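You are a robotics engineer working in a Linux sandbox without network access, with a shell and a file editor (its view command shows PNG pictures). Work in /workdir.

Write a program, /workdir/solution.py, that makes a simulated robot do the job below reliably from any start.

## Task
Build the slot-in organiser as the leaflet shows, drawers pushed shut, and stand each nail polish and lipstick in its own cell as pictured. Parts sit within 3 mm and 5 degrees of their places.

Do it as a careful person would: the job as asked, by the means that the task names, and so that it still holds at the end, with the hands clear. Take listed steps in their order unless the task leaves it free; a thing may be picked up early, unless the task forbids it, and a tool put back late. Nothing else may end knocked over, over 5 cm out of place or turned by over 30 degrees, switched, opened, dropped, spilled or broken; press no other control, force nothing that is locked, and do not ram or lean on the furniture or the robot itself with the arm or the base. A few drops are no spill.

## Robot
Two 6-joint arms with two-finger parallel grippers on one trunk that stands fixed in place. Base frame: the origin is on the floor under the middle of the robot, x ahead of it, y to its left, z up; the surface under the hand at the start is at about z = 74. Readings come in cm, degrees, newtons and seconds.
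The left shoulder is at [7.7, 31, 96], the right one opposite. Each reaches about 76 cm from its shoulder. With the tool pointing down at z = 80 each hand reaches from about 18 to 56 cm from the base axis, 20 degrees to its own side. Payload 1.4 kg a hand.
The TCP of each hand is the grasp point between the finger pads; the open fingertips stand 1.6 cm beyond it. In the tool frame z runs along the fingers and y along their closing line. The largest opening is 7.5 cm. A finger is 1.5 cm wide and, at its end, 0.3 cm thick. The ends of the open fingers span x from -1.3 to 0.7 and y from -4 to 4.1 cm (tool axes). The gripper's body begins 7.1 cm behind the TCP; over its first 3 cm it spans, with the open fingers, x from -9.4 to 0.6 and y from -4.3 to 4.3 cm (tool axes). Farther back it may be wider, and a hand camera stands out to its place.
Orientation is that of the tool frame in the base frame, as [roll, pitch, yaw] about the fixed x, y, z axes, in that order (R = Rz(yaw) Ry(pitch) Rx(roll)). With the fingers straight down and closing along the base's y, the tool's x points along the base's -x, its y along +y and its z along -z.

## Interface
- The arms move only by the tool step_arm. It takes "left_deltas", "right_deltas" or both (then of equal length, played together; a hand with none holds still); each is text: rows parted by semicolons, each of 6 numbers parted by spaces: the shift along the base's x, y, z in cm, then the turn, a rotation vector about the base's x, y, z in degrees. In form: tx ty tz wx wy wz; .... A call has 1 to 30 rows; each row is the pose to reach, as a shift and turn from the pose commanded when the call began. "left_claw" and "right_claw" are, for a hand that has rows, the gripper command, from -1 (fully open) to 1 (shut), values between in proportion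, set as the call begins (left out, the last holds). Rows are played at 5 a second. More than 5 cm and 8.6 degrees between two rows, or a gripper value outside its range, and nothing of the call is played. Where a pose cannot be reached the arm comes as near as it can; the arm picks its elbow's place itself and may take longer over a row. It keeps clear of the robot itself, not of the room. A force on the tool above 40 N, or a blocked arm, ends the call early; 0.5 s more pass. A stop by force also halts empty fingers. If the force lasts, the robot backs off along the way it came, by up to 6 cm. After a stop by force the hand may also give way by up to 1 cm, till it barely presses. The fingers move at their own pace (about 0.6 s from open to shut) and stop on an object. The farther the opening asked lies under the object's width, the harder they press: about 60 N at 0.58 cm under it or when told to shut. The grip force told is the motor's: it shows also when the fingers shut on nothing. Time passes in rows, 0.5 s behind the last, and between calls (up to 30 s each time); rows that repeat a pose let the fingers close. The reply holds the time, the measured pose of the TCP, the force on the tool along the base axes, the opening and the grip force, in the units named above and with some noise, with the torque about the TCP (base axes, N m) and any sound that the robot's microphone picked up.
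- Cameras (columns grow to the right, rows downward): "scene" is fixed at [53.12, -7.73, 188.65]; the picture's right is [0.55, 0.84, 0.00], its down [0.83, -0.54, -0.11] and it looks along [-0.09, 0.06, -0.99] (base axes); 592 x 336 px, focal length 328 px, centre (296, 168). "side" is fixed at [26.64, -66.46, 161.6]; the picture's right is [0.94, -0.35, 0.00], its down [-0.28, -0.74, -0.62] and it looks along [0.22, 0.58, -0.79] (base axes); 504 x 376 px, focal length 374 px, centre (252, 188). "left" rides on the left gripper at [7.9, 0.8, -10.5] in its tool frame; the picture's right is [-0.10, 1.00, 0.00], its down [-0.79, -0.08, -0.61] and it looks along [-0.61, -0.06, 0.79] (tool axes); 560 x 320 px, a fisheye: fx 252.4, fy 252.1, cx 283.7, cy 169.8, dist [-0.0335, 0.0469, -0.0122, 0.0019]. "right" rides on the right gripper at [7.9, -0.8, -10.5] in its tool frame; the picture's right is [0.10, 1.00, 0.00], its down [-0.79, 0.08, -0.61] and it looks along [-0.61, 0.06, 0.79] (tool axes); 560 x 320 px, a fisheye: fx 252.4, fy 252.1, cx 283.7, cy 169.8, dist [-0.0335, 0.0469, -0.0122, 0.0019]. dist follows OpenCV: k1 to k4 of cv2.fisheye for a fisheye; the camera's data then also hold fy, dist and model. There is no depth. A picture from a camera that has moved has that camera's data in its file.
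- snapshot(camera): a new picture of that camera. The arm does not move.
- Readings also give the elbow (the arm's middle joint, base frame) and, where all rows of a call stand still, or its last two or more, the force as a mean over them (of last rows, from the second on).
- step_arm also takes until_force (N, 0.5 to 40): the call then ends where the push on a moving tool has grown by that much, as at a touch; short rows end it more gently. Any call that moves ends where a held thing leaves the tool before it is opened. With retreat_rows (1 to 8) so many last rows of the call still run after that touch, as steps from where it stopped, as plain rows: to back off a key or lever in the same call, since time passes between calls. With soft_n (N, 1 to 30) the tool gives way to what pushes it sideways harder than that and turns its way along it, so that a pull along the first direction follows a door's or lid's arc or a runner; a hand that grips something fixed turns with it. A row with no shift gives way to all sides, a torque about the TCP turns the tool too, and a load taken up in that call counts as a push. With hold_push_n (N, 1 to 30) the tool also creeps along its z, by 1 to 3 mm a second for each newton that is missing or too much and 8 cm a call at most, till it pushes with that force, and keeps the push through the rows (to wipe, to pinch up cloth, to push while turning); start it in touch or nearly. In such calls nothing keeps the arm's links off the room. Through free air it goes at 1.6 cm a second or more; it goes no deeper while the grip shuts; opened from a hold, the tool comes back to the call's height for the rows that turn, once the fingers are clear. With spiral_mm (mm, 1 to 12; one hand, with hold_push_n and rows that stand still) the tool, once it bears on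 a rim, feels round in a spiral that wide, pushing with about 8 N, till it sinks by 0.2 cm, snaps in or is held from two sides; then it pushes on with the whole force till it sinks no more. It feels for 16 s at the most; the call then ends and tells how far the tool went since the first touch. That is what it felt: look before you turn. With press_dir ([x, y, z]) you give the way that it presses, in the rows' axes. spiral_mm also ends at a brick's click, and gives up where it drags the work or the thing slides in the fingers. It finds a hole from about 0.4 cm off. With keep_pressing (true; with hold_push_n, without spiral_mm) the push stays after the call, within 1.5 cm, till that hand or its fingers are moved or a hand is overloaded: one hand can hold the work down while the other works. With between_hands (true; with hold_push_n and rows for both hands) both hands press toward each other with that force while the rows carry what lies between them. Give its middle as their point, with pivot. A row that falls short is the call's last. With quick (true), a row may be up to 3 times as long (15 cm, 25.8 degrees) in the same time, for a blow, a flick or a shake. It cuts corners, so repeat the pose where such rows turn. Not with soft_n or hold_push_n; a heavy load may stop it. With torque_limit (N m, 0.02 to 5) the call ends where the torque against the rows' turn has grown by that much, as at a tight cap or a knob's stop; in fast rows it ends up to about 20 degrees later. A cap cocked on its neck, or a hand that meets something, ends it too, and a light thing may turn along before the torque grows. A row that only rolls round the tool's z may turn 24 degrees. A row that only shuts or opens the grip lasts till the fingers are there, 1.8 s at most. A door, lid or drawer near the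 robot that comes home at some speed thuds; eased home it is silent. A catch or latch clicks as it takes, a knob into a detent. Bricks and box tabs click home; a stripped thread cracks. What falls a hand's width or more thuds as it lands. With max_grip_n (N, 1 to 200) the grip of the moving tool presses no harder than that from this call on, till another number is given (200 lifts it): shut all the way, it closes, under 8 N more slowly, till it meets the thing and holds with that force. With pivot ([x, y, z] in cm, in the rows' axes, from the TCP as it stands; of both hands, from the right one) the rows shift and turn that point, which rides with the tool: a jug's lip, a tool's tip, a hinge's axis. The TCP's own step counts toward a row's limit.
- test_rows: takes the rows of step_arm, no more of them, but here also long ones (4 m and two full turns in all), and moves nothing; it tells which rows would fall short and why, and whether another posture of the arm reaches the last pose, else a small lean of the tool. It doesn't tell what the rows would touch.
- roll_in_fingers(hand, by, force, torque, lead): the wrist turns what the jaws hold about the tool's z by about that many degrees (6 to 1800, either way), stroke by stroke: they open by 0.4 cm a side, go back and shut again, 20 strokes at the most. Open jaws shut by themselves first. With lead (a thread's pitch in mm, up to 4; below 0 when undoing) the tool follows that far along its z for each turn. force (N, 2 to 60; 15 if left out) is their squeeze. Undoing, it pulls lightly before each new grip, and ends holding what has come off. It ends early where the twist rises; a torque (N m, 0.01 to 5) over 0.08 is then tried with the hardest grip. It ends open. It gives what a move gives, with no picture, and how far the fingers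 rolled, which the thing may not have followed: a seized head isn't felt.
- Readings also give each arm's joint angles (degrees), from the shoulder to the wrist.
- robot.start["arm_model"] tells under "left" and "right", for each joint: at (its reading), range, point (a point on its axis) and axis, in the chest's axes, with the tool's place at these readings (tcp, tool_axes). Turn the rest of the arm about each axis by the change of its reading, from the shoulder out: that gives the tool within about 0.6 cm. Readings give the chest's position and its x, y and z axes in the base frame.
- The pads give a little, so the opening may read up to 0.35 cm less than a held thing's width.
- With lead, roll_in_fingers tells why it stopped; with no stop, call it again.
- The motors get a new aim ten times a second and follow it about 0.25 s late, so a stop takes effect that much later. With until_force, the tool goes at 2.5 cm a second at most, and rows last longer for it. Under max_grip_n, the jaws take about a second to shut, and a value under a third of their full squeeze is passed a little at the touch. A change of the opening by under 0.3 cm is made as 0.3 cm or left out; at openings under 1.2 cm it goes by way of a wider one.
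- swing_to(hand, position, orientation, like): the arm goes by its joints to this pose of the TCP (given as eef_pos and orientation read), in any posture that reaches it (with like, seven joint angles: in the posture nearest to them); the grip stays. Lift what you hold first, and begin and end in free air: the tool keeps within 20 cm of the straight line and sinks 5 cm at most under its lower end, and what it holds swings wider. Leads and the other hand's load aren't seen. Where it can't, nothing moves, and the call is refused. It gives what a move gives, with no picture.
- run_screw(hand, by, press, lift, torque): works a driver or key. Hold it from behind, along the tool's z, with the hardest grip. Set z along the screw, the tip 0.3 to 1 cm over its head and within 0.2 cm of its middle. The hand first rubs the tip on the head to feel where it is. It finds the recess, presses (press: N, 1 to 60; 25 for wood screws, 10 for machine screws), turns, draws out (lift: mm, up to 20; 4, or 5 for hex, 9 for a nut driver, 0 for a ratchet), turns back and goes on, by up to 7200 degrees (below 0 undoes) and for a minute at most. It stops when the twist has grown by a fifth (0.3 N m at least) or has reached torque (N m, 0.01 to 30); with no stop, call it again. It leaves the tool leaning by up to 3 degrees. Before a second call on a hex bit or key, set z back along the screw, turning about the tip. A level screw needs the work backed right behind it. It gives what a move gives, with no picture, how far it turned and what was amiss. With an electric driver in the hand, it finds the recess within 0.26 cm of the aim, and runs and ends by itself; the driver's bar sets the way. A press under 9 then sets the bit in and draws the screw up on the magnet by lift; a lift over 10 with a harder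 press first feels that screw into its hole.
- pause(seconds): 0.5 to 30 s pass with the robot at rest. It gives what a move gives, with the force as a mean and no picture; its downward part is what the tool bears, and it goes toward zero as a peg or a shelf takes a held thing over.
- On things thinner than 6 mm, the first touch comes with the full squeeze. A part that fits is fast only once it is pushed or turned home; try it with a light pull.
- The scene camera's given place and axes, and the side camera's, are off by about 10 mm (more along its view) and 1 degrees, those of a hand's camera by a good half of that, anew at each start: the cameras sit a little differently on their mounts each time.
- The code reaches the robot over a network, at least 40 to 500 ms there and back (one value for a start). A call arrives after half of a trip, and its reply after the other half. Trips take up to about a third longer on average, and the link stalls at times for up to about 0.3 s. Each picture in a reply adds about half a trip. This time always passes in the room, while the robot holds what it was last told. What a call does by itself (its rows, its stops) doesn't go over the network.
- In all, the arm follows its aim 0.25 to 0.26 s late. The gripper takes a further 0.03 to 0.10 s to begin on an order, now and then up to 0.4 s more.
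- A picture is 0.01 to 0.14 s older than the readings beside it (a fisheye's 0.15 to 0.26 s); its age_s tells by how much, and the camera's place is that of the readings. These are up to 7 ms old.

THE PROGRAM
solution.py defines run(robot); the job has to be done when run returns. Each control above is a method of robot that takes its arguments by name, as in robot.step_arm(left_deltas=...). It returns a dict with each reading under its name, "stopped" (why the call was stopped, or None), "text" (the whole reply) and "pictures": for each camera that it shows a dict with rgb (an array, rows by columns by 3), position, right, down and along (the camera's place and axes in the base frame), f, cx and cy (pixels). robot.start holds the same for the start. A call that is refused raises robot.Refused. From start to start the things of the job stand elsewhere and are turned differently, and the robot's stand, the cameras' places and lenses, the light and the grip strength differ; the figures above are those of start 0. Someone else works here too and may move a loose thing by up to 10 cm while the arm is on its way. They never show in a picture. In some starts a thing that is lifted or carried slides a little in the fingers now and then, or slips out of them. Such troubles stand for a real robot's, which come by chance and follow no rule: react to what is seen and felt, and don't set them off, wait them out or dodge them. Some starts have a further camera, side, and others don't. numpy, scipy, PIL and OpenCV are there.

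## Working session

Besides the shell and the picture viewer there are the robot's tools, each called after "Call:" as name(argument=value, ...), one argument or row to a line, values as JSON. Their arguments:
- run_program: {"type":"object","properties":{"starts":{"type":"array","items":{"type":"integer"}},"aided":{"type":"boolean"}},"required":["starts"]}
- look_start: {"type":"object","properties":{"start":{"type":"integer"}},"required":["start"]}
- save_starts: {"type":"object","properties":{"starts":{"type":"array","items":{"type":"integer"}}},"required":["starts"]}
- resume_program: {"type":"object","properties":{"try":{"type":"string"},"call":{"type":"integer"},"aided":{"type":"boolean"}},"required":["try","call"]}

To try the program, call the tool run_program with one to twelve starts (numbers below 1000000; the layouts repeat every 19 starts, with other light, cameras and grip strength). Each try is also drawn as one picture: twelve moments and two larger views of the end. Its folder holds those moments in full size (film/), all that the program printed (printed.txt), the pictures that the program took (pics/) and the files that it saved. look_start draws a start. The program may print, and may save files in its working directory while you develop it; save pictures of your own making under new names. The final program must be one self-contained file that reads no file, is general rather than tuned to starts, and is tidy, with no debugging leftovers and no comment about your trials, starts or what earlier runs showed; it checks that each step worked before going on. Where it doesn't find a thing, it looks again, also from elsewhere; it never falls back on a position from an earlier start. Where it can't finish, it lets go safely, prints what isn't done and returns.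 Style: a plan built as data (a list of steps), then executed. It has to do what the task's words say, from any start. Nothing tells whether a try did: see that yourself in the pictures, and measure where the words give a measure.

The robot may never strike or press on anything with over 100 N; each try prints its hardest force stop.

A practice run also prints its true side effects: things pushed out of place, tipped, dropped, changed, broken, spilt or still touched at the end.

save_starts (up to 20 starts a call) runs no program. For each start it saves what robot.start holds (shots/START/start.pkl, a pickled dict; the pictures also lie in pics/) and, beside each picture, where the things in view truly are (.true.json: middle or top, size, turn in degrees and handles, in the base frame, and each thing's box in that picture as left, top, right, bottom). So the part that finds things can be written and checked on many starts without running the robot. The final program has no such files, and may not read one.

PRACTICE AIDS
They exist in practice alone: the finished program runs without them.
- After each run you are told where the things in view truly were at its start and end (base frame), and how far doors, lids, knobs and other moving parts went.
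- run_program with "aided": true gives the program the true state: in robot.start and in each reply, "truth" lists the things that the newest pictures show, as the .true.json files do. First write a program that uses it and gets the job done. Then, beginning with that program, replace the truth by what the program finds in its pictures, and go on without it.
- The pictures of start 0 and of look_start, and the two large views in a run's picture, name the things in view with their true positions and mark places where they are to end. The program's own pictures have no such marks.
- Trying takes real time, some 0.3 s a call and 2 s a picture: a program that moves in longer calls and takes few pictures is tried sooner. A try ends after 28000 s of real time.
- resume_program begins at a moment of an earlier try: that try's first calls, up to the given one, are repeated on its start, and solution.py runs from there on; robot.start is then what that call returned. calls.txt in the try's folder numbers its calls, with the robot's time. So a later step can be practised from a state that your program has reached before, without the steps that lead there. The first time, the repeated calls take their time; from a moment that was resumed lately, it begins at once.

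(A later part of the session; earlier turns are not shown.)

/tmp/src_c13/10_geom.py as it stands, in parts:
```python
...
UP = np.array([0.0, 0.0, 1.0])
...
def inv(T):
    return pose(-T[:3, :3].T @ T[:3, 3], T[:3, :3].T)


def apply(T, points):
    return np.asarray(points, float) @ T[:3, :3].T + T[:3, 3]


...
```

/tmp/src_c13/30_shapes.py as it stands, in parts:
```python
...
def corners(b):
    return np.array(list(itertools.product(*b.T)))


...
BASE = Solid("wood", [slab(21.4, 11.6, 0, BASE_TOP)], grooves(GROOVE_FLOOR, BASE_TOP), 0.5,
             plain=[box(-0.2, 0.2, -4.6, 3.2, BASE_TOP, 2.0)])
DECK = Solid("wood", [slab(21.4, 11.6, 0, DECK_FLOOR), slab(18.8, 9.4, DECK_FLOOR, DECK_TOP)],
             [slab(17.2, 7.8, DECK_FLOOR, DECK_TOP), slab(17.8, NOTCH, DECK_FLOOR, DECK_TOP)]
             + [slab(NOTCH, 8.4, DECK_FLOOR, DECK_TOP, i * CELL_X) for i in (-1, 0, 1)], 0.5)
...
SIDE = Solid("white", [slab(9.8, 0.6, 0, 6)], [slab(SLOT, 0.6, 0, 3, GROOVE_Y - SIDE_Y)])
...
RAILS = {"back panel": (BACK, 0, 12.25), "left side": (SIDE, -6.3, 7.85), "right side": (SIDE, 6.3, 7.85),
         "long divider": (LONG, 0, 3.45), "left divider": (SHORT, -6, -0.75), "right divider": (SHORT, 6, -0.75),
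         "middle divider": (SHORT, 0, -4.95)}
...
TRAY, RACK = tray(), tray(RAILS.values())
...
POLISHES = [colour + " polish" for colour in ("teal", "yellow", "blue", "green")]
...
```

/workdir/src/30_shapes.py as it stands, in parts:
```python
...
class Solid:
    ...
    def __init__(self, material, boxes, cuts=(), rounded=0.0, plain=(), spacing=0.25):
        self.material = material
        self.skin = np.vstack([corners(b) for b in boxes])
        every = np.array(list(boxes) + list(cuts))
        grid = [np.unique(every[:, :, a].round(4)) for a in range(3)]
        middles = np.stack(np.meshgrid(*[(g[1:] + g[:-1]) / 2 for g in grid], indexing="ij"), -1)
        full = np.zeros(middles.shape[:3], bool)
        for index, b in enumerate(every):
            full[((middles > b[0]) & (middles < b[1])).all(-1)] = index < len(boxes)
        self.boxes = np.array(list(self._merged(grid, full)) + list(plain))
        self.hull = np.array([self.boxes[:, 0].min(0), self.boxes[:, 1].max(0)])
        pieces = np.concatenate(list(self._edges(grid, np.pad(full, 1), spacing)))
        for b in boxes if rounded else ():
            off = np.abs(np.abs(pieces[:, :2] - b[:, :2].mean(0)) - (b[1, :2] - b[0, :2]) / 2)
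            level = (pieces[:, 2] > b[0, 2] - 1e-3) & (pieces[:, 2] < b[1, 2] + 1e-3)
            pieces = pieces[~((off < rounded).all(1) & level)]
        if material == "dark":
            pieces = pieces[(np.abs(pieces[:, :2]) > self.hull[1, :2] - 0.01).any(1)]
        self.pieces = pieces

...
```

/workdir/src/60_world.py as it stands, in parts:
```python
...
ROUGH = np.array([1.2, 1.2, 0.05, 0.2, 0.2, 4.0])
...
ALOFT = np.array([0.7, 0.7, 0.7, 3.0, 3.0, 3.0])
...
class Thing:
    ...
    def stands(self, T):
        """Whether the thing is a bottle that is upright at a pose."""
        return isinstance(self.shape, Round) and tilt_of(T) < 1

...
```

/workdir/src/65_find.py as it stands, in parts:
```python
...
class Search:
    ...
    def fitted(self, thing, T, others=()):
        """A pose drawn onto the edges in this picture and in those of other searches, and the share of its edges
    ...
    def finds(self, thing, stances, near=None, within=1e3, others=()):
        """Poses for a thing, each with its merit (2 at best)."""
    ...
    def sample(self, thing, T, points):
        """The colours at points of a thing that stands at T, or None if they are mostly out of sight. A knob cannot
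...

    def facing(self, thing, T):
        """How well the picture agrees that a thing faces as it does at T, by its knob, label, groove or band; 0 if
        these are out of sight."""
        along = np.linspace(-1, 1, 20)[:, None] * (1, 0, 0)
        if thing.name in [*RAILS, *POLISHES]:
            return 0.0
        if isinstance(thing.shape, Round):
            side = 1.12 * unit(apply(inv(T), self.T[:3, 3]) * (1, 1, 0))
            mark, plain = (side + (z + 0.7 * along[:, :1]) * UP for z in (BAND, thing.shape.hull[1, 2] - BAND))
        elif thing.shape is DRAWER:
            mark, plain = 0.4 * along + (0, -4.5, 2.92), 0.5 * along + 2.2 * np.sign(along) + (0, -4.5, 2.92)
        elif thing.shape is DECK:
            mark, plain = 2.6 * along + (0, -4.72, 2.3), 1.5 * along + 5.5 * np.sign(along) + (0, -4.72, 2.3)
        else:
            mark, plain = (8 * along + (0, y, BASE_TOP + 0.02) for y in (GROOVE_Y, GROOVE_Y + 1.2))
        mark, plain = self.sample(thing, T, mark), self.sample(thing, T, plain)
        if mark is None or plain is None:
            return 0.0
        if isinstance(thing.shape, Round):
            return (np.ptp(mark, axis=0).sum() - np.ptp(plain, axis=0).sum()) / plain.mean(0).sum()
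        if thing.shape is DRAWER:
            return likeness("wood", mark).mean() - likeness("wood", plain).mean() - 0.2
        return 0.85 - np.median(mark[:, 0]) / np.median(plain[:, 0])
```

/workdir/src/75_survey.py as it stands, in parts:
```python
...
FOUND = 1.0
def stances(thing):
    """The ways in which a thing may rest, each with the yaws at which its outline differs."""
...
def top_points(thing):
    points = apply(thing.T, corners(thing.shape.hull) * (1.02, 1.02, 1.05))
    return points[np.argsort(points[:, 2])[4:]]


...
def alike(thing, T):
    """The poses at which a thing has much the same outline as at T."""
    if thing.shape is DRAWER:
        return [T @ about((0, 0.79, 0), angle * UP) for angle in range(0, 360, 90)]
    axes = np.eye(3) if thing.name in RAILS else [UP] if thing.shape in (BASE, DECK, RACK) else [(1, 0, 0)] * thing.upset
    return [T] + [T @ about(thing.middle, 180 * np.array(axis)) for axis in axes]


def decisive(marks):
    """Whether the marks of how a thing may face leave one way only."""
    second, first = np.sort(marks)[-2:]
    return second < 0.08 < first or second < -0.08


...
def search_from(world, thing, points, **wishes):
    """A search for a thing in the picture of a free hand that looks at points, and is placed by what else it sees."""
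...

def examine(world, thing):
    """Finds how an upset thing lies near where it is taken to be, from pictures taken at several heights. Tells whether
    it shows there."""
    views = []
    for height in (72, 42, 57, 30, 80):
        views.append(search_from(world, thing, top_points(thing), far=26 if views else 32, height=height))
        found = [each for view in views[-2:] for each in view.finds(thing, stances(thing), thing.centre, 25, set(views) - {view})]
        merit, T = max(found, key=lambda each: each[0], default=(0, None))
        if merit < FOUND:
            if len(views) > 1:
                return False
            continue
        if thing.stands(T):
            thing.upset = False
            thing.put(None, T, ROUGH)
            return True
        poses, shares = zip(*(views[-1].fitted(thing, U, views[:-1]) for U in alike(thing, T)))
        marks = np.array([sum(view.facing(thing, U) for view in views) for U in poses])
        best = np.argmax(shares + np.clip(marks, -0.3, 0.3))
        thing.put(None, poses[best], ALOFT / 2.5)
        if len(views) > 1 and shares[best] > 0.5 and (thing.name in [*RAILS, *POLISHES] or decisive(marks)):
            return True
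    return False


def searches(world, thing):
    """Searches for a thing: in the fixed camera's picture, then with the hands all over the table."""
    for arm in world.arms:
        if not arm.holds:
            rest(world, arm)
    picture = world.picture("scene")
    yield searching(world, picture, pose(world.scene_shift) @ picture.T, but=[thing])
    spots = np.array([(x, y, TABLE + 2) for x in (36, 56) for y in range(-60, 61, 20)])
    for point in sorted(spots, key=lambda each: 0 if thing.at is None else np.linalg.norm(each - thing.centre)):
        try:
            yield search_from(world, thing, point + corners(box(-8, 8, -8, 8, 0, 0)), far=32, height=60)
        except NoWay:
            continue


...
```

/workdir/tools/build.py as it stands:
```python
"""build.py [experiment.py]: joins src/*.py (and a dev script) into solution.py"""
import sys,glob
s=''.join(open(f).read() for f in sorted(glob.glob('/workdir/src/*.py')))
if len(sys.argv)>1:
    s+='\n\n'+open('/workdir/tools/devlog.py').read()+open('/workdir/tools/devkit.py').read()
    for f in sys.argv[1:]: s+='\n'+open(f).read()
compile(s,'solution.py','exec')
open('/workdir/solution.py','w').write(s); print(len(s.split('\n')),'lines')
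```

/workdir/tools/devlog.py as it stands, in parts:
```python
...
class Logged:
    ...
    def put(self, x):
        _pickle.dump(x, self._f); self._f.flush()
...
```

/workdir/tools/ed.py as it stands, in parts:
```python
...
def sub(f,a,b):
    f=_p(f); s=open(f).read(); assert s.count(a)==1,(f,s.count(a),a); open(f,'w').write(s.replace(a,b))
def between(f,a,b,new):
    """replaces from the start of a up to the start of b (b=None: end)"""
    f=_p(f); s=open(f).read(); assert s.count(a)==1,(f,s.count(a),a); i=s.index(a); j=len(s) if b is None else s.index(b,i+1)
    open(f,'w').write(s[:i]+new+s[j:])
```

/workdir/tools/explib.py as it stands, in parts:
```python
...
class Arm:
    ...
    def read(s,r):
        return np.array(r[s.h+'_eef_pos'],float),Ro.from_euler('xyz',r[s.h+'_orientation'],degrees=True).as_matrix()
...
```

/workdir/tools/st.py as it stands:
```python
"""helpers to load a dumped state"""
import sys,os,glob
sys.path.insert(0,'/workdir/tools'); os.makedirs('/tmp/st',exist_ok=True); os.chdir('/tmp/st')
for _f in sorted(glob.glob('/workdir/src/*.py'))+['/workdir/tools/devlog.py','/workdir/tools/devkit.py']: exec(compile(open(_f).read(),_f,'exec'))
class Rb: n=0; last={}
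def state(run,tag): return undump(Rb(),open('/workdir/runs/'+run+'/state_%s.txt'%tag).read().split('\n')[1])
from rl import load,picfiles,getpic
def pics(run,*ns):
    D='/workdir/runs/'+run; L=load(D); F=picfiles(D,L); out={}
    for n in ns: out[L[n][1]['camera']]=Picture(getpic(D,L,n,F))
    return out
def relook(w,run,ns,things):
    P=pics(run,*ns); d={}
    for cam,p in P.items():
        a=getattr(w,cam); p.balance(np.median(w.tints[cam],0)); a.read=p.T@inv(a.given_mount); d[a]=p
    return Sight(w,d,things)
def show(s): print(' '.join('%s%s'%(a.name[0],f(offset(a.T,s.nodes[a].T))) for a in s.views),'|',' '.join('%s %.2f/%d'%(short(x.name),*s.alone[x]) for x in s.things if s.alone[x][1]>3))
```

```bash
cd /workdir && cat src/85_steps* src/88_recover* src/90_plan*
```

```text
# ----------------------------------------------------------------------------------------------
# The steps of the job
# ----------------------------------------------------------------------------------------------

# Room for the organiser, and in front of it for the drawers to go in.
WORK_ROOM = np.array([(x, y, 2, 3.0) for x in np.linspace(-10, 10, 7) for y in np.linspace(-15, 5, 7)])


KNOB = shift(0, -5.2, 2.0)

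# How far the lower corners of a part may be seen from their places: along x and y, and upward.
LEEWAY = {**{shape: (0.35, 0.4, 0.3) for shape in (BACK, SIDE, DECK, LONG, SHORT)}, DRAWER: (0.6, 1, 0.6),
          **{SHAPES[name]: (0.26, 0.26, 0.6) for name in POLISHES + LIPSTICKS}}


def carrying(world, racks, sites, course_of, margin):
    """The cost of carrying the remaining parts to their places, for each place of the rack and of the organiser."""
    costs = np.zeros((len(racks), len(sites)))
    for name in ["deck", *RAILS, *DRAWERS]:
        thing, by_arm = world[name], []
        if thing.rides_on(world["base"]):
            continue
        starts = racks @ thing.at if thing.on is world["rack"] else thing.T[None]
        for arm in world.arms:
            take = taking(arm, thing.ways, starts, margin).min((1, 3)) + thing.ways.costs
            give = giving(arm, thing.ways, sites @ place_on_base(name), course_of(thing.shape), margin).min(1)
            by_arm.append(((np.minimum(take, 10) if name in DRAWERS or thing.upset else take)[:, None] + give).min(-1))
        costs += np.minimum(*by_arm) / 2
    return costs


def free_sites(world, racks):
    """Places for the organiser beside the trays, with their costs; a base that carries parts stays where it is."""
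    base = world["base"]
    if any(thing.on is base for thing in world.known()):
        return base.T[None], np.zeros(1)
    sites = np.array([base.T] + [flat(x, y, TABLE, yaw) for x in np.arange(33, 52, 1.5) for y in range(-28, 13, 2)
                                 for yaw in range(-135, -44, 15)])
    rim = np.array([(x, y, 0.5, 0.1) for x in np.linspace(-10.7, 10.7, 7) for y in np.linspace(-5.8, 5.8, 4)])
    points = np.array([moved(T, rim) for T in sites])
    blocks = [(T, RACK.hull) for T in racks[[1, -1]]] + [(other.T, other.shape.hull) for other in world.trays() + world.fixtures]
    gap = np.min([gaps_to_boxes(points.reshape(-1, 4), T, hull[None]).reshape(len(sites), -1).min(1) for T, hull in blocks], 0)
    free = (gap > 1.5) & (world.on_table(points).min(1) > 1.5) & (sites[:, 0, 1] > 0.6)
    return sites[free], 4 / gap[free] + [0.7 * len(in_the_way(world, moved(T, WORK_ROOM))) for T in sites[free]]


def choose_site(world):
    """Decides where the organiser is to stand and how far the rack is to be drawn near, so that every part can be
    carried straight to its place."""
    rack = world["rack"]
    racks = np.array([rack.T] + [world.rack_home @ shift(y=-pull) for pull in np.arange(0, 18, 1.5)])
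    racks = racks[world.on_table(racks[:, :3, 3]) > 6]
    pulls = np.array([apart(rack.T, T)[0] for T in racks])
    sites, costs = free_sites(world, racks)
    costs = costs + np.where(pulls > 0.1, 2 + 0.2 * pulls, 0)[:, None]
    for margin in (AMPLE, (AMPLE + SPARE) / 2, SPARE):
        best = np.argsort((costs + carrying(world, racks, sites, stations, margin)).min(0))[:40]
        total = costs[:, best] + carrying(world, racks, sites[best], courses, margin)
        if np.isfinite(total).any():
            near, site = np.unravel_index(np.argmin(total), total.shape)
            world.site, world.rack_near = sites[best[site]], racks[near]
            swept = [moved(T, rack.balls) for T in racks[:max(near, 1) + 1]]
            world.kept_free = np.vstack([moved(world.site, WORK_ROOM)] + swept)
            return
    raise Failed("there is no place for the organiser that the hands can reach")


def slide(world, thing, goal, pull, within, vias=(None,)):
    """Drags a thing over the table till it is within so many cm and degrees of a goal."""
    fixed = [thing] + world.small() + [other for other in world.known() if other.on is thing]
    fixed += world.fixtures * (thing.shape is RACK)
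    for _ in range(5):
        if (np.array(apart(thing.T, goal)) < within).all():
            return
        paths = [glide_path(thing.T, goal, via, long_way) for via in vias for long_way in (False, True)[:len(vias)]]
        rooms = [world.room(shift(z=0.2) @ path, thing.balls + (0, 0, 0.5, 0), fixed) for path in paths]
        ranked = [(drags(world, thing, path, False)[0] + 0.1 * len(path) + 0.7 * len(in_the_way(
            world, np.vstack([moved(T, thing.balls) for T in path]))), k)
                  for k, (path, room) in enumerate(zip(paths, rooms)) if room.min() > min(0.6, room[0] - 0.2, room[-1] - 0.2)]
        plans = (drags(world, thing, paths[k], True) for _, k in sorted(ranked)[:6])
        plan = next((plan for cost, plan in plans if np.isfinite(cost)), None)
        if not plan:
            raise Failed(f"the {thing.name} cannot be dragged to its place")
        drag(world, thing, *plan[0], pull)
    raise Failed(f"the {thing.name} does not follow the hand")


def set_base(world, base):
    """Drags the base to the site, and clears the room round it."""
    x, y = world.site[:2, 3]
    vias = [None, base.T[:2, 3]] + [(x + dx, y + dy) for dx in (0, 3, 7) for dy in (-5, 0, 5)]
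    slide(world, base, world.site, 2.0, (1.3, 5), vias)
    world.site = base.T
    clear(world, moved(base.T, WORK_ROOM))


def draw_near(world, rack):
    slide(world, rack, world.rack_near, 5.5, (1.3, 6))


def put_back(world, rack):
    far = apart(rack.T, world.rack_home)[0]
    if far > 3:
        slide(world, rack, blend(world.rack_home, rack.T, 1.5 / far), 5.5, (1.5, 10))


def take(world, thing):
    """Takes a thing, if it can in a grasp that also serves at its place, or else moves what hinders that."""
    carry = functools.partial(choose, world, thing, seat_of(world, thing), courses(thing.shape))
    hold = carry() or thing not in world.small() and carry(margin=BARELY)
    if hold:
        return pick(world, thing, hold)
    if thing.upset:
        return take_up(world, thing)
    hold = carry(but=world.small())
    if hold:
        there = moved(seat_of(world, thing) @ hold.give @ hold.ways.held[hold.index], hand_balls(hold.ways.opening))
        clear(world, np.vstack([hand_at(thing.T, hold), there]), but=[thing])
    elif thing in world.small():
        park(world, thing)
    else:
        choose_site(world)
        set_base(world, world["base"])
        draw_near(world, world["rack"])


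def stroke_choices(world, thing):
    """The lists of strokes, with the turn of a held part, that the arm can play; those with the most room first."""
    ways, seat, choices = thing.ways, seat_of(world, thing), []
    for strokes, turned in itertools.product(variants(thing.shape), ways.turns if ways is GRASPS[thing.shape] else ()):
        poses = np.array([seat @ stroke.at @ turned @ inv(thing.at) for stroke in strokes])
        cost = crowding(world, 3 * strain(thing.on, poses, margin=BARELY), poses, ways.width + 1.2, [thing]).max()
        lever = np.linalg.norm(apply(turned, thing.pivot[:3, 3])[:2] - np.array(strokes[2].spot)[:2])
        choices.append((cost + 0.05 * lever, strokes, turned))
    choices = sorted((choice for choice in choices if np.isfinite(choice[0])), key=lambda choice: choice[0])
    return [choice[1:] for choice in choices if np.allclose(choice[2], choices[0][2])]


def fetch(world, thing):
    """Gets a thing into a grasp that serves at its place. Gives the strokes and the turn to try there."""
    for _ in range(9):
        choices = thing.held and stroke_choices(world, thing)
        if choices:
            thing.attempts += 1
            return choices[(thing.attempts - 1) % len(choices)]
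        if not thing.held:
            take(world, thing)
        elif thing.name in RAILS or thing.ways is not GRASPS[thing.shape]:
            hand_over(world, thing)
        else:
            park(world, thing)
    raise Failed(f"the {thing.name} cannot be carried to its place")


def work_in(world, arm, seat, turned, stroke):
    """Plays one stroke."""
    thing, shake, push = arm.holds, np.array(stroke.shake, float), np.array(stroke.push, float)
    to_tool = turned @ inv(thing.at)
    start = inv(seat) @ arm.true(arm.aim) @ inv(to_tool)
    rows = np.arange(1, stroke.rows + 1)
    lead = stroke.rows if not shake.any() else max(4, stroke.rows // 2)
    swings = shake * np.sin(2 * math.pi * rows[:, None] / (11, 9, 5, 5, 6, 12)) * ramp(stroke.rows - rows, 0, 2)[:, None]
    poses = [blend(start, stroke.at, min(1, row / lead)) @ about(stroke.spot, swing[3:]) @ pose(swing[:3])
             for row, swing in zip(rows, swings)]
    nudges = min(0.8, 0.5 * np.linalg.norm(push)) * unit(np.diff(swings[:, :3], axis=0, prepend=0).round(3))
    world.play(arm, [arm.reading(seat @ T @ to_tool) for T in poses], seat[:3, :3] @ push,
               apply(inv(to_tool), stroke.spot), rest=1, nudges=nudges @ seat[:3, :3].T)
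    spot = apply(inv(seat) @ thing.T @ inv(turned), stroke.spot)
    lag, leeway = apply(stroke.at, stroke.spot) - spot, 1.0 + np.linalg.norm(arm.sent[:3, 3] - arm.aim[:3, 3] - arm.trim)
    if spot[2] > stroke.under or np.linalg.norm(lag) > leeway or (lag * np.sign(push)).max() > 0.9:
        raise Failed(f"the {thing.name} did not slip in")


def broadside(world, thing):
    """The direction from which a flat part shows best in its place."""
    return seat_of(world, thing)[:3, 1] if thing.name in RAILS else None


def watch(world, arm, thing, spare):
    """Brings the other hand's camera to bear on the held part and its place, if there is room for it."""
    other, across = world.other(arm), broadside(world, thing)
    points = np.vstack([top_points(thing), apply(seat_of(world, thing), corners(thing.shape.hull)[1::2] + 0.1 * UP)])
    try:
        return [arm, look_from(world, [other], points, far=24, height=40, across=across, spare=spare)]
    except NoWay:
        return [arm]


def misfit(thing, T):
    """How far a part is from a pose, in units of its leeway. A bottle gets more of it with each attempt."""
    feet, leeway = corners(thing.shape.hull)[::2], np.array(LEEWAY[thing.shape])
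    if isinstance(thing.shape, Round):
        feet, leeway = np.zeros((1, 3)), leeway + 0.12 * max(0, thing.attempts - 2) * (1 - UP)
    miss = apply(inv(T) @ thing.T, feet) - feet
    return (np.c_[np.abs(miss[:, :2]), miss[:, 2]] / leeway).max()


def confirm(world, eyes, thing):
    """Makes sure that a part which was let go sits in its place; looks again from elsewhere before it tells
    otherwise."""
    base, parent, at, trouble = world["base"], thing.on, thing.unchecked, Lost(thing)
    for height in [None] * bool(eyes) + [55, 35]:
        if height:
            eyes = [look_from(world, world.arms, top_points(thing), height=height, across=broadside(world, thing))]
        base.spread = np.maximum(base.spread, STANDING)
        thing.spread = STANDING if isinstance(thing.shape, Round) else LET_GO
        if world.look(eyes, company(world, thing, parent)).adopt().sure(thing, 10):
            trouble = Failed(f"the {thing.name} does not sit in its place") if misfit(thing, parent.T @ at) > 1 else None
            if not trouble:
                break
    thing.unchecked = None
    if trouble:
        raise trouble
    thing.put(parent, thing.at if isinstance(thing.shape, Round) else at, SEATED)


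def line_up(world, eyes, thing, at):
    """Brings a held part to a pose over its place, by sight."""
    for _ in range(3):
        world.glide(thing.on, [seat_of(world, thing) @ at @ inv(thing.at)], 0.6, 2)
        behold(world, eyes, thing, world[PLACES[thing.name][0]])
        miss = offset(seat_of(world, thing) @ at, thing.T)
        if np.linalg.norm(miss[:3] * (1, 1, 0.6)) < 0.25 and np.linalg.norm(miss[3:]) < 1.5:
            break


def centre_bottle(world, eyes, thing, turned, strokes):
    """Looks at a held bottle that stands on the floor of its cell, and sets it down anew till it is in the middle."""
    arm, bias = thing.on, np.zeros(3)
    for count in range(4):
        for stroke in strokes if count else ():
            work_in(world, arm, seat_of(world, thing) @ pose(bias), turned, stroke)
        world.relax(arm)
        felt = offset(seat_of(world, thing), thing.T)[:3]
        thing.at, thing.spread = inv(arm.T) @ shift(z=-felt[2]) @ thing.T, ON_FLOOR
        if not world.look(eyes, company(world, thing, world["deck"])).adopt().sure(world["deck"]):
            raise Lost(world["deck"])
        if np.linalg.norm(offset(seat_of(world, thing), thing.T)[:2]) < 0.14 + 0.02 * count:
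            return
        bias -= 0.7 * felt * (1, 1, 0)


def resting_at(thing, parent, at):
    """The pose on another part at which a part will rest that is let go near a pose on it."""
    now = inv(parent.T) @ thing.T
    return levelled(now, at, np.zeros(3)) if isinstance(thing.shape, Round) else now


def fit_in(world, thing):
    """Fetches a part, works it into its place and lets go of it there."""
    parent, base = world[PLACES[thing.name][0]], world["base"]
    if thing.unchecked is not None:
        return confirm(world, [], thing)
    strokes, turned = fetch(world, thing)
    arm = thing.on
    first, last = (seat_of(world, thing) @ strokes[k].at @ turned @ inv(thing.at) for k in (0, -1))
    make_room(world, arm, [first, last])
    approach(world, arm, shift(z=0.4 + way_out(thing)[2]) @ first)
    eyes, at = watch(world, arm, thing, [first, last, drawn_back(last)]), PLACES[thing.name][1] @ strokes[-1].at @ turned
    base.spread = np.maximum(base.spread, STANDING)
    behold(world, eyes, thing, parent)
    line_up(world, eyes, thing, strokes[0].at @ turned)
    try:
        for stroke in strokes[1:]:
            work_in(world, arm, seat_of(world, thing), turned, stroke)
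        base.spread = np.maximum(base.spread, STANDING)
        if isinstance(thing.shape, Round):
            centre_bottle(world, eyes, thing, turned, strokes[1:])
        elif world.look(eyes, company(world, thing, parent)).adopt().sure(parent):
            world.relax(arm)
        else:
            raise Lost(parent)
        if misfit(thing, parent.T @ at) > 1:
            raise Failed(f"the {thing.name} did not go home")
    except Failed:
        if not slipped(arm):
            thing.spread = IN_HAND
            world.relax(arm)
            withdraw(world, arm)
        raise
    thing.unchecked = at
    let_go(world, arm, parent, resting_at(thing, parent, at), LET_GO)
    confirm(world, eyes, thing)


def stand_back(world):
    for arm in world.arms:
        rest(world, arm)


def push_shut(world, drawer):
    """Pushes a drawer home by its knob, with the tips of the shut fingers."""
    base, ways = world["base"], []
    for arm, yaw, lean, slant in itertools.product(world.arms, (0, 180), range(-30, 31, 10), (22, 28, 34)):
        tips = grasp(KNOB, yaw, lean, -slant if yaw else slant)
        poses = np.array([drawer.T @ shift(y=-1.5) @ tips, seat_of(world, drawer) @ tips])
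        cost = crowding(world, strain(arm, poses, 3), poses, 0.0, [drawer]).max()
        ways.append((cost + (lean / 18) ** 2 + 0.03 * apart(arm.T, poses[0])[0] + 0.01 * apart(arm.T, poses[0])[1], arm, tips))
    cost, arm, tips = min(ways, key=lambda way: way[0])
    if not np.isfinite(cost):
        raise Failed(f"the knob of the {drawer.name} is out of reach")
    make_room(world, arm, [drawer.T @ shift(y=-2.5) @ tips, seat_of(world, drawer) @ tips])
    approach(world, arm, drawer.T @ shift(0, -2.5, 4) @ tips)
    base.spread, drawer.spread = np.maximum(base.spread, STANDING), RUNNING
    behold(world, [arm], base)
    world.grip(arm, 0)
    for push in (0.5, 1.2, 2.0):
        world.glide(arm, [drawer.T @ shift(y=-1.2) @ tips])
        world.look([arm], company(world, base, drawer)).adopt()
        seat = seat_of(world, drawer)
        world.move(arm, [seat @ shift(y=0.15) @ tips], 0.3, rest=4, push=push * seat[:3, 1], spot=TIP * UP)
        drawer.at, base.spread = PLACES[drawer.name][1], np.maximum(base.spread, STANDING)
        try:
            behold(world, [arm], base)
        finally:
            gap = max(0.0, -offset(seat_of(world, drawer), arm.T @ inv(tips))[1])
            world.move(arm, [seat @ shift(0, -2.5 - gap, 1) @ tips], 0.6)
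        drawer.put(base, PLACES[drawer.name][1] @ shift(y=-gap), SEATED)
        if gap < 0.15:
            return rest(world, arm)
    raise Failed(f"the {drawer.name} does not shut")


# ----------------------------------------------------------------------------------------------
# Getting over troubles
# ----------------------------------------------------------------------------------------------


def let_fall(world, arm):
    """Notes where a part that has slipped out of a hand may have landed. Tells whether that is its place."""
    thing, arm.holds = arm.holds, None
    parent, at = PLACES[thing.name]
    turned = min(thing.ways.turns, key=lambda T: apart(seat_of(world, thing) @ T, thing.T)[1])
    miss = offset(seat_of(world, thing) @ turned, thing.T)
    if np.linalg.norm(miss[:2]) < 1 and miss[2] < 4.5 and np.linalg.norm(miss[3:]) < 10:
        thing.unchecked = at @ turned
        thing.put(world[parent], thing.unchecked, LET_GO)
        return True
    thing.upset = True
    thing.put(None, flat(*thing.centre[:2], world.floor(thing.centre), yaw_of(thing.T)), FALLEN)
    return False


def seek(world, thing, loose):
    """Finds a thing anew that is not where it was taken to be; one that may be loose, when lost again, in any pose."""
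    thing.losses += 1
    if loose and thing.losses > 1 and not thing.held:
        thing.upset, thing.unchecked = True, None
        thing.put(None, thing.T, FALLEN)
    if thing.on is world["rack"]:
        thing.put(thing.on, shift(*RAILS[thing.name][1:], TRAY_FLOOR), LEANING)
    while isinstance(thing.on, Thing):
        thing = thing.on
    if thing.held:
        thing.spread = 1.5 * IN_HAND
    else:
        thing.upset |= isinstance(thing.shape, Round)
        locate(world, thing)


def regroup(world, step, trouble, count):
    """Frees the hands after a step has failed so many times, and brings what is known of the room up to date."""
    for arm in filter(slipped, world.arms):
        thing = arm.holds
        if not let_fall(world, arm):
            world.lost.append(thing)
    if isinstance(trouble, Lost) and trouble.thing not in world.lost:
        world.lost.append(trouble.thing)
    for arm in sorted(world.arms, key=lambda each: -world.gaps(each.laden(each.T)).min()):
        crowded = between_arms(world, arm, [arm.T])[0] < ARMS_APART
        if arm.adrift:
            if not arm.holds:
                world.grip(arm, min(OPEN, arm.opening + 1.2))
            if not crowded:
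                world.back_off(arm)
        if not isinstance(trouble, Lost) and not resting(arm):
            world.look([arm], [arm.holds] * bool(arm.holds) + world.near(arm.T[:3, 3])).adopt()
        if not arm.holds and (crowded or count > 2):
            rest(world, arm)
    for arm in world.arms:
        if arm.adrift:
            world.back_off(arm)
        if arm.holds and arm.holds.name not in step.things:
            park(world, arm.holds)
    while world.lost:
        seek(world, world.lost[-1], step.action is fit_in and world.lost[-1].name in step.things)
        world.lost.pop()


def give_up(world):
    """Sets down what the hands hold, puts the rack back and takes the hands clear, as far as each can be done."""
    chores = [(park, arm.holds) for arm in world.arms if arm.holds]
    chores += [(put_back, world["rack"])] * (world.site is not None) + [(rest, arm) for arm in world.arms]
    for chore, subject in chores:
        try:
            chore(world, subject)
        except Failed as trouble:
            print(f"Also not done: {trouble}.")


# ----------------------------------------------------------------------------------------------
# The plan
# ----------------------------------------------------------------------------------------------

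Step = collections.namedtuple("Step", "words action things")
PLAN = [Step("find the parts", survey, []),
        Step("choose where to build", choose_site, []),
        Step("set the base there", set_base, ["base"]),
        Step("draw the rack near", draw_near, ["rack"]),
        *[Step(f"slot in the {name}", fit_in, [name]) for name in ("back panel", "left side", "right side", "deck")],
        *[Step(words.format(name), action, [name]) for name in DRAWERS
          for words, action in (("slide in the {}", fit_in), ("push the {} shut", push_shut))],
        *[Step(f"slot in the {place} divider", fit_in, [place + " divider"]) for place in ("long", "left", "right", "middle")],
        Step("put the rack back", put_back, ["rack"]),
        *[Step(f"stand the {name} in its cell", fit_in, [name]) for name in POLISHES + LIPSTICKS],
        Step("take the hands clear", stand_back, [])]
ATTEMPTS = 8


def carry_out(world, step):
    """Does one step; after a trouble it takes stock and tries again."""
    trouble = None
    for count in range(ATTEMPTS):
        try:
            if trouble:
                regroup(world, step, trouble, count)
            return step.action(world, *map(world.things.get, step.things))
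        except Failed as error:
            trouble = error
    raise trouble


def run(robot):
    world = World(robot)
    for index, step in enumerate(PLAN):
        try:
            carry_out(world, step)
        except Exception as trouble:
            print(f"Stopped: {trouble}. Not done: " + "; ".join(step.words for step in PLAN[index:]) + ".")
            return give_up(world)
    print("The organiser is built and filled.")
```

```bash
cd /workdir && cat tools/go.py exp/drop.py exp/go.py tools/ex.py tools/log.sh
```

```text
"""go.py LAST TRIES [run_dir tag] : dev build that runs PLAN[tag:LAST]"""
import os,sys,subprocess,re
last,tries=int(sys.argv[1]),int(sys.argv[2]); call,state,first=0,'',0
if len(sys.argv)>3:
    call,state=open('/workdir/runs/%s/state_%s.txt'%(sys.argv[3],sys.argv[4])).read().split('\n'); t=sys.argv[4]
    first=1 if t=='survey' else int(re.findall(r'\d+',t)[0])
open('/workdir/exp/state.py','w').write('STATE=%r\nCALL,FIRST,LAST,TRIES=%s,%d,%d,%d\nTROUBLE=%r\nDROP=%r\n'%(state,call,first,last,tries,os.environ.get('TROUBLE'),[x for x in os.environ.get('DROP','').split(',') if x]))
subprocess.run(['python3','/workdir/tools/build.py','/workdir/exp/state.py','/workdir/exp/go.py','/workdir/exp/drop.py']+sys.argv[5:]); print('call',call)

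_travel0=travel; DROPPED=set()
def travel(world,arm,goal):
    x=arm.holds
    if not x or x.name in DROPPED or not any(k in x.name for k in DROP): return _travel0(world,arm,goal)
    DROPPED.add(x.name); other=world.other(arm)
    poses=route(world,arm,goal,alone=not other.holds and not resting(other)); make_room(world,arm,poses)
    rows=paced(arm.aim,[arm.reading(T) for T in poses],3.0,7.0)
    rng=np.random.default_rng(int(abs(arm.read[0,3])*1000)); k=min(len(rows)-3,int(rng.choice([2,3,3,4,4,5,6,8,11])))
    world.play(arm,rows[:k]); dev('  DROP',x.name,k,f(x.centre,1)); print('DROP',x.name,'c%d'%world.robot.n)
    world.play(arm,rows[k:k+3],claw=float(1-2*(x.ways.width+1.0)/7.55)); world.grip(arm,0); arm.adrift=True
    raise Blocked('dropped')

_regroup0=regroup
def regroup(w,step,trouble,count=1):
    print('F',NOW[0],*NOW[1].things,'c%d'%w.robot.n,str(trouble)[:70]); dev('FAILED',trouble); mark(w,'f%d_%d'%(NOW[0],NOW[2])); NOW[2]+=1
    dev('##',NOW[0],NOW[1].action.__name__,*NOW[1].things,NOW[2])
    return _regroup0(w,step,trouble,count)
NOW=[0,None,0]
def run(robot):
    import traceback
    global ATTEMPTS
    robot=Logged(robot); ATTEMPTS=TRIES
    if STATE: robot.n=CALL; w=undump(robot,STATE)
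    else: w=World(robot)
    for k,s in list(enumerate(PLAN))[FIRST:LAST]:
        NOW[:]=k,s,0; dev('##',k,s.action.__name__,*s.things,0)
        try:
            if k==FIRST and TROUBLE: regroup(w,s,Lost(w[TROUBLE]) if TROUBLE in w.things else Failed(TROUBLE))
            carry_out(w,s)
        except Failed as e: print('GAVE UP',k,e); dev('FAILED',e); mark(w,'end'); return
        except Exception: print(traceback.format_exc()[-700:]); mark(w,'end'); return
        mark(w,str(k+1))
    print('done to',LAST)
"""ex.py run state thing call,call ... : replays examine's finding on logged pictures"""
import sys,time
exec(open('/workdir/tools/st.py').read())
def replay(run,tag,name,ns,verbose=False):
    w=state(run,tag); x=w[name]; x.upset=True
    for a in w.arms: a.holds=None
    c=x.centre; x.put(None,flat(*c[:2],74,0),FALLEN); views=[]; D='/workdir/runs/'+run; L=load(D); n0=int(open(D+'/state_%s.txt'%sorted(os.path.basename(q)[6:-4] for q in glob.glob(D+'/state_*'))[0]).readline()) if 0 else 0
    off=int(re.search(r'^ *(?:c|L|== \S+ call )(\d+)',open(D+'/dev.txt').read(),re.M).group(1)) if 0 else OFF(run)
    for n in ns:
        (cam,p),=pics(run,n-off).items(); a=getattr(w,cam); p.balance(np.median(w.tints[cam],0)); r=reading(L,n-off)
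        for b in w.arms: b.take(r)
        a.read=p.T@inv(a.given_mount); before,x.at=x.at,None
        sighting(w,{a:p},w.near(c,9,30)).adopt(); x.at=before
        views.append(searching(w,p,a.T@a.mount,but=[x]))
    t=time.time(); found=sorted([e for v in views for e in v.finds(x,stances(x),c,25,set(views)-{v})],key=lambda e:-e[0])
    w.robot.last=L[ns[0]-off][2]
    for m,T in found[:3 if verbose else 1]:
        poses,shares=zip(*(views[-1].fitted(x,U,views[:-1]) for U in alike(x,T)))
        x.put(None,poses[int(np.argmax(shares))],FALLEN); print(run[4:],ns,'m %.2f'%m,np.round(shares,2),told(x,w),'%.0fs'%(time.time()-t))
    return w,views,found
import re
from rl import reading
def OFF(run):
    D='/workdir/runs/'+run; L=load(D); first=next(n for n,e in enumerate(L) if e[0]=='snapshot' and e[1]['camera']!='scene')
    return int(re.search(r'^  L(\d+)',open(D+'/dev.txt').read(),re.M).group(1))-first
if __name__=='__main__':
    for g in sys.argv[4:]: replay(*sys.argv[1:4],[int(k) for k in g.split(',')],os.environ.get('V'))
#!/bin/bash
# log.sh run step [all] : the dev log of one step, without plain moves unless asked
d=/workdir/runs/$1
awk -v s="$2" '/^## /{on=($2==s)} on' $d/dev.txt | if [ -n "$3" ]; then cat; else grep -v '^    c[0-9]* .*/[0-9]*$'; fi | sed 's/ | \(\([a-z]* [0-9.]*\/[0-9]* *\)\{1,3\}\)\([a-z]* [0-9.]*\/[0-9]* *\)*/ | \1/' | cut -c1-200
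```

```bash
cd /workdir && cat > /tmp/e.py <<'EOF'
exec(open('/workdir/tools/ed.py').read())
sub('30_shapes',"""        self.material = material
        self.skin = np.vstack([corners(b) for b in boxes])""","""        self.material, self.cuts = material, cuts
        self.skin = np.vstack([corners(b) for b in boxes])""")
sub('65_find','''    def facing(self, thing, T):
        """How well the picture agrees that a thing faces as it does at T, by its knob, label, groove or band; 0 if
        these are out of sight."""
        along = np.linspace(-1, 1, 20)[:, None] * (1, 0, 0)
        if thing.name in [*RAILS, *POLISHES]:
            return 0.0
''','''    def slotted(self, thing, T):
        """How plainly each slot of a flat part at T stands out from the face on both its sides."""
        face = math.copysign(thing.shape.hull[1, 1] + 0.02, apply(inv(T), self.T[:3, 3])[1])
        for (x0, _, z0), (x1, _, z1) in thing.shape.cuts:
            lines = [self.sample(thing, T, np.linspace((x, face, z0 + 0.4), (x, face, z1 - 0.4), 8))
                     for x in (x0 + x1) / 2 + np.linspace(-0.9, 0.9, 13)]
            if all(line is not None for line in lines):
                colours = np.array([line.mean(0) for line in lines])
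                steps = [np.abs(colours[4:9] - beside).sum(1) for beside in (colours[:5], colours[8:])]
                yield np.minimum(*steps).max() / colours.max(0).sum()

    def facing(self, thing, T):
        """How well the picture agrees that a thing faces as it does at T, by its slots, knob, label, groove or band;
        0 if these are out of sight."""
        along = np.linspace(-1, 1, 20)[:, None] * (1, 0, 0)
        if thing.name in POLISHES:
            return 0.0
        if thing.name in RAILS:
            return np.mean([2 * mark - 0.12 for mark in self.slotted(thing, T)] or 0.0)
''')
sub('75_survey','''    axes = np.eye(3) if thing.name in RAILS else [UP] if thing.shape in (BASE, DECK, RACK) else [(1, 0, 0)] * thing.upset
''','''    axes = np.eye(3) if thing.shape is SIDE else [UP] if thing.shape in (BASE, DECK, RACK) else [(1, 0, 0)] * thing.upset
''')
between('75_survey','def examine(','def searches(','''def examine(world, thing):
    """Finds how an upset thing lies near where it is taken to be, from pictures taken at several heights; the fewer
    there are, the better it has to show in them. Tells whether it shows there."""
    views, across = [], None
    for height, enough in ((72, np.inf), (42, 1.45), (57, 1.3), (30, 1.15), (80, FOUND)):
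        views.append(search_from(world, thing, top_points(thing), far=26 if views else 32, height=height, across=across))
        found = [each for view in views[-2:] for each in view.finds(thing, stances(thing), thing.centre, 25, set(views) - {view})]
        merit, T = max(found, key=lambda each: each[0], default=(0, None))
        if merit < FOUND:
            if len(views) > 1:
                return False
            continue
        if thing.stands(T):
            thing.upset = False
            thing.put(None, T, ROUGH)
            return True
        poses, shares = zip(*(views[-1].fitted(thing, U, views[:-1]) for U in alike(thing, T)))
        marks = np.array([sum(view.facing(thing, U) for view in views) for U in poses])
        best = np.argmax(shares + np.clip(marks, -0.3, 0.3))
        thing.put(None, poses[best], ALOFT / 2.5)
        if merit > enough and shares[best] > 0.5 and (thing.name in POLISHES or decisive(marks)):
            return True
        across = thing.T[:3, 1] if thing.name in RAILS and abs(thing.T[2, 1]) < 0.8 else None
    return False


''')
EOF
cat tools/ed.py; python3 /tmp/e.py; grep -n "def examine" -B3 -A3 src/75_survey.py; grep -n "def searches" -B4 src/75_survey.py; grep -n EXAMINED -B6 -A4 tools/devlog.py
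sed -i "s/print(run\[4:\],ns,'m %.2f'%m,np.round(shares,2),/print(run[4:],ns,'m %.2f'%m,np.round(shares,2),np.round([sum(v.facing(x,U) for v in views) for U in poses],2),/" tools/ex.py; grep -c . runs/033_start48/dev.txt; grep -n "EXAMINED\|^  L" runs/033_start48/dev.txt | cut -c1-60 | head -30
```

```text
def _p(f): return '/workdir/'+(f if '/' in f else 'src/%s.py'%f)
def sub(f,a,b):
    f=_p(f); s=open(f).read(); assert s.count(a)==1,(f,s.count(a),a); open(f,'w').write(s.replace(a,b))
def between(f,a,b,new):
    """replaces from the start of a up to the start of b (b=None: end)"""
    f=_p(f); s=open(f).read(); assert s.count(a)==1,(f,s.count(a),a); i=s.index(a); j=len(s) if b is None else s.index(b,i+1)
    open(f,'w').write(s[:i]+new+s[j:])
128-    return searching(world, picture, arm.T @ arm.mount, but=[thing])
129-
130-
131:def examine(world, thing):
132-    """Finds how an upset thing lies near where it is taken to be, from pictures taken at several heights; the fewer
133-    there are, the better it has to show in them. Tells whether it shows there."""
134-    views, across = [], None
153-        across = thing.T[:3, 1] if thing.name in RAILS and abs(thing.T[2, 1]) < 0.8 else None
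154-    return False
155-
156-
157:def searches(world, thing):
198
7:  L123 0.2s l[0.16 0.09 -0.03 -0.1 0.1 0.2] | rigsid 0.14/
9:  L123w 0.4s l[0.18 0.10 -0.04 -0.0 0.1 0.2] | rigsid 0.15
13:  L126 0.2s l[-0.25 -0.03 0.29 1.9 0.9 0.5] | rac 0.87/59
20:  L128 0.2s l[-0.23 -0.09 0.04 0.0 0.9 0.4] | rac 0.70/47
30:  EXAMINED True rigsid c[49.5 16.3 74.8] yaw -180 tilt 81
33:  L130 0.3s l[0.13 0.22 -0.00 0.1 0.7 0.1] | rigsid 0.35/
39:  L132 0.2s l[0.25 -0.15 -0.12 2.1 -0.7 0.7] | rac 0.73/5
46:  L134 0.2s r[-0.23 -0.28 0.56 1.0 0.4 0.3] | lefsid 0.81
56:  EXAMINED True rigsid c[28.6 -6.4 74.2] yaw -179 tilt 91
59:  L136 0.2s r[-0.56 0.32 0.44 0.3 -0.9 0.2] | rigsid 0.62
65:  L138 0.2s r[-0.42 -0.45 0.20 0.7 -0.2 -0.3] | bas 0.97/
68:  L140 0.2s l[-0.10 -0.13 -0.16 0.9 -1.6 1.0] | bas 0.97/
70:  EXAMINED False rigsid c[28.6 -6.4 74.2] yaw -179 tilt 9
75:  L145 0.2s l[-0.11 -0.01 -0.17 0.4 -0.2 -0.2] | rac 0.75
82:  L147 0.2s r[0.00 -0.03 0.08 0.2 -0.0 -0.1] | lefsid 0.8
92:  EXAMINED True rigsid c[51.7 18.1 75.2] yaw -92 tilt 97 
95:  L149 0.1s l[-0.00 -0.09 -0.11 -0.2 0.6 -0.4] | rigsid 0
103:  L153 0.2s l[-0.02 -0.01 0.07 1.1 0.9 -0.0] | rac 0.62/
110:  L155 0.2s l[-0.14 -0.11 -0.14 -0.9 -0.7 0.7] | rac 0.8
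120:  EXAMINED True rigsid c[51.1 17.8 76.0] yaw -88 tilt 90
123:  L157 0.2s l[-0.02 0.17 0.21 1.0 -0.1 -0.4] | rigsid 0.
126:  L159 0.1s l[-0.12 -0.07 -0.00 0.1 0.0 0.2] | rigsid 0.
133:  L164 0.2s l[0.72 0.26 0.43 -0.6 1.5 2.0] | rigsid 0.68
137:  L166 0.3s r[0.02 -0.87 -0.27 -0.6 0.6 -0.2] | rigsid 0
141:  L169 0.2s r[-0.04 0.15 -0.05 -0.1 0.0 0.1] | rigsid 0.
150:  L176 0.2s r[-0.22 0.08 -0.66 0.2 0.0 0.1] | rigsid 0.9
154:  L178 0.2s l[-0.12 0.01 0.24 -1.2 0.3 0.6] | rigsid 0.9
158:  L181 0.2s l[0.05 -0.05 0.13 -0.1 0.1 0.2] | rigsid 0.9
168:  L191 0.4s l[0.16 0.21 0.39 -0.6 0.2 0.8] r[-0.12 -0.51
171:  L194 0.3s l[-0.01 0.02 -0.05 0.1 -0.1 0.0] r[-0.08 -0.
```

```bash
cd /workdir && ls runs/033_start48/state*; python3 tools/ex.py 033_start48 f6_0 "right side" 126,128 145,147 153,155 2>&1 | cut -c1-220
```

```text
runs/033_start48/state_end.txt
runs/033_start48/state_f6_0.txt
runs/033_start48/state_f6_1.txt
runs/033_start48/state_f6_2.txt
runs/033_start48/state_f6_3.txt
start48 [126, 128] m 1.64 [0.69 0.66 0.79 0.77] [-0.19 -0.2   1.61 -0.17] rigsid c[51.1 17.9 76.1] yaw -87 tilt 90 err[-0.3 -0.0 -0.0] true yaw -88.0 tilt 90 z 73.9-78.2/[74.0, 78.2] 3s
start48 [145, 147] m 1.66 [0.72 0.69 0.78 0.74] [-0.23 -0.12  1.06 -0.1 ] rigsid c[51.2 17.9 76.1] yaw -88 tilt 90 err[-0.2 -0.0 -0.0] true yaw -88.0 tilt 90 z 73.9-78.2/[74.0, 78.2] 4s
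start48 [153, 155] m 1.60 [0.63 0.59 0.73 0.7 ] [-0.14 -0.17  2.03 -0.15] rigsid c[51.2 17.8 76.0] yaw -88 tilt 90 err[-0.2 -0.1 -0.1] true yaw -88.0 tilt 90 z 73.9-78.1/[74.0, 78.2] 4s
```

```bash
cd /workdir && DROP="panel,left side" python3 tools/go.py 7 8
```

```text
3280 lines
call 0
```

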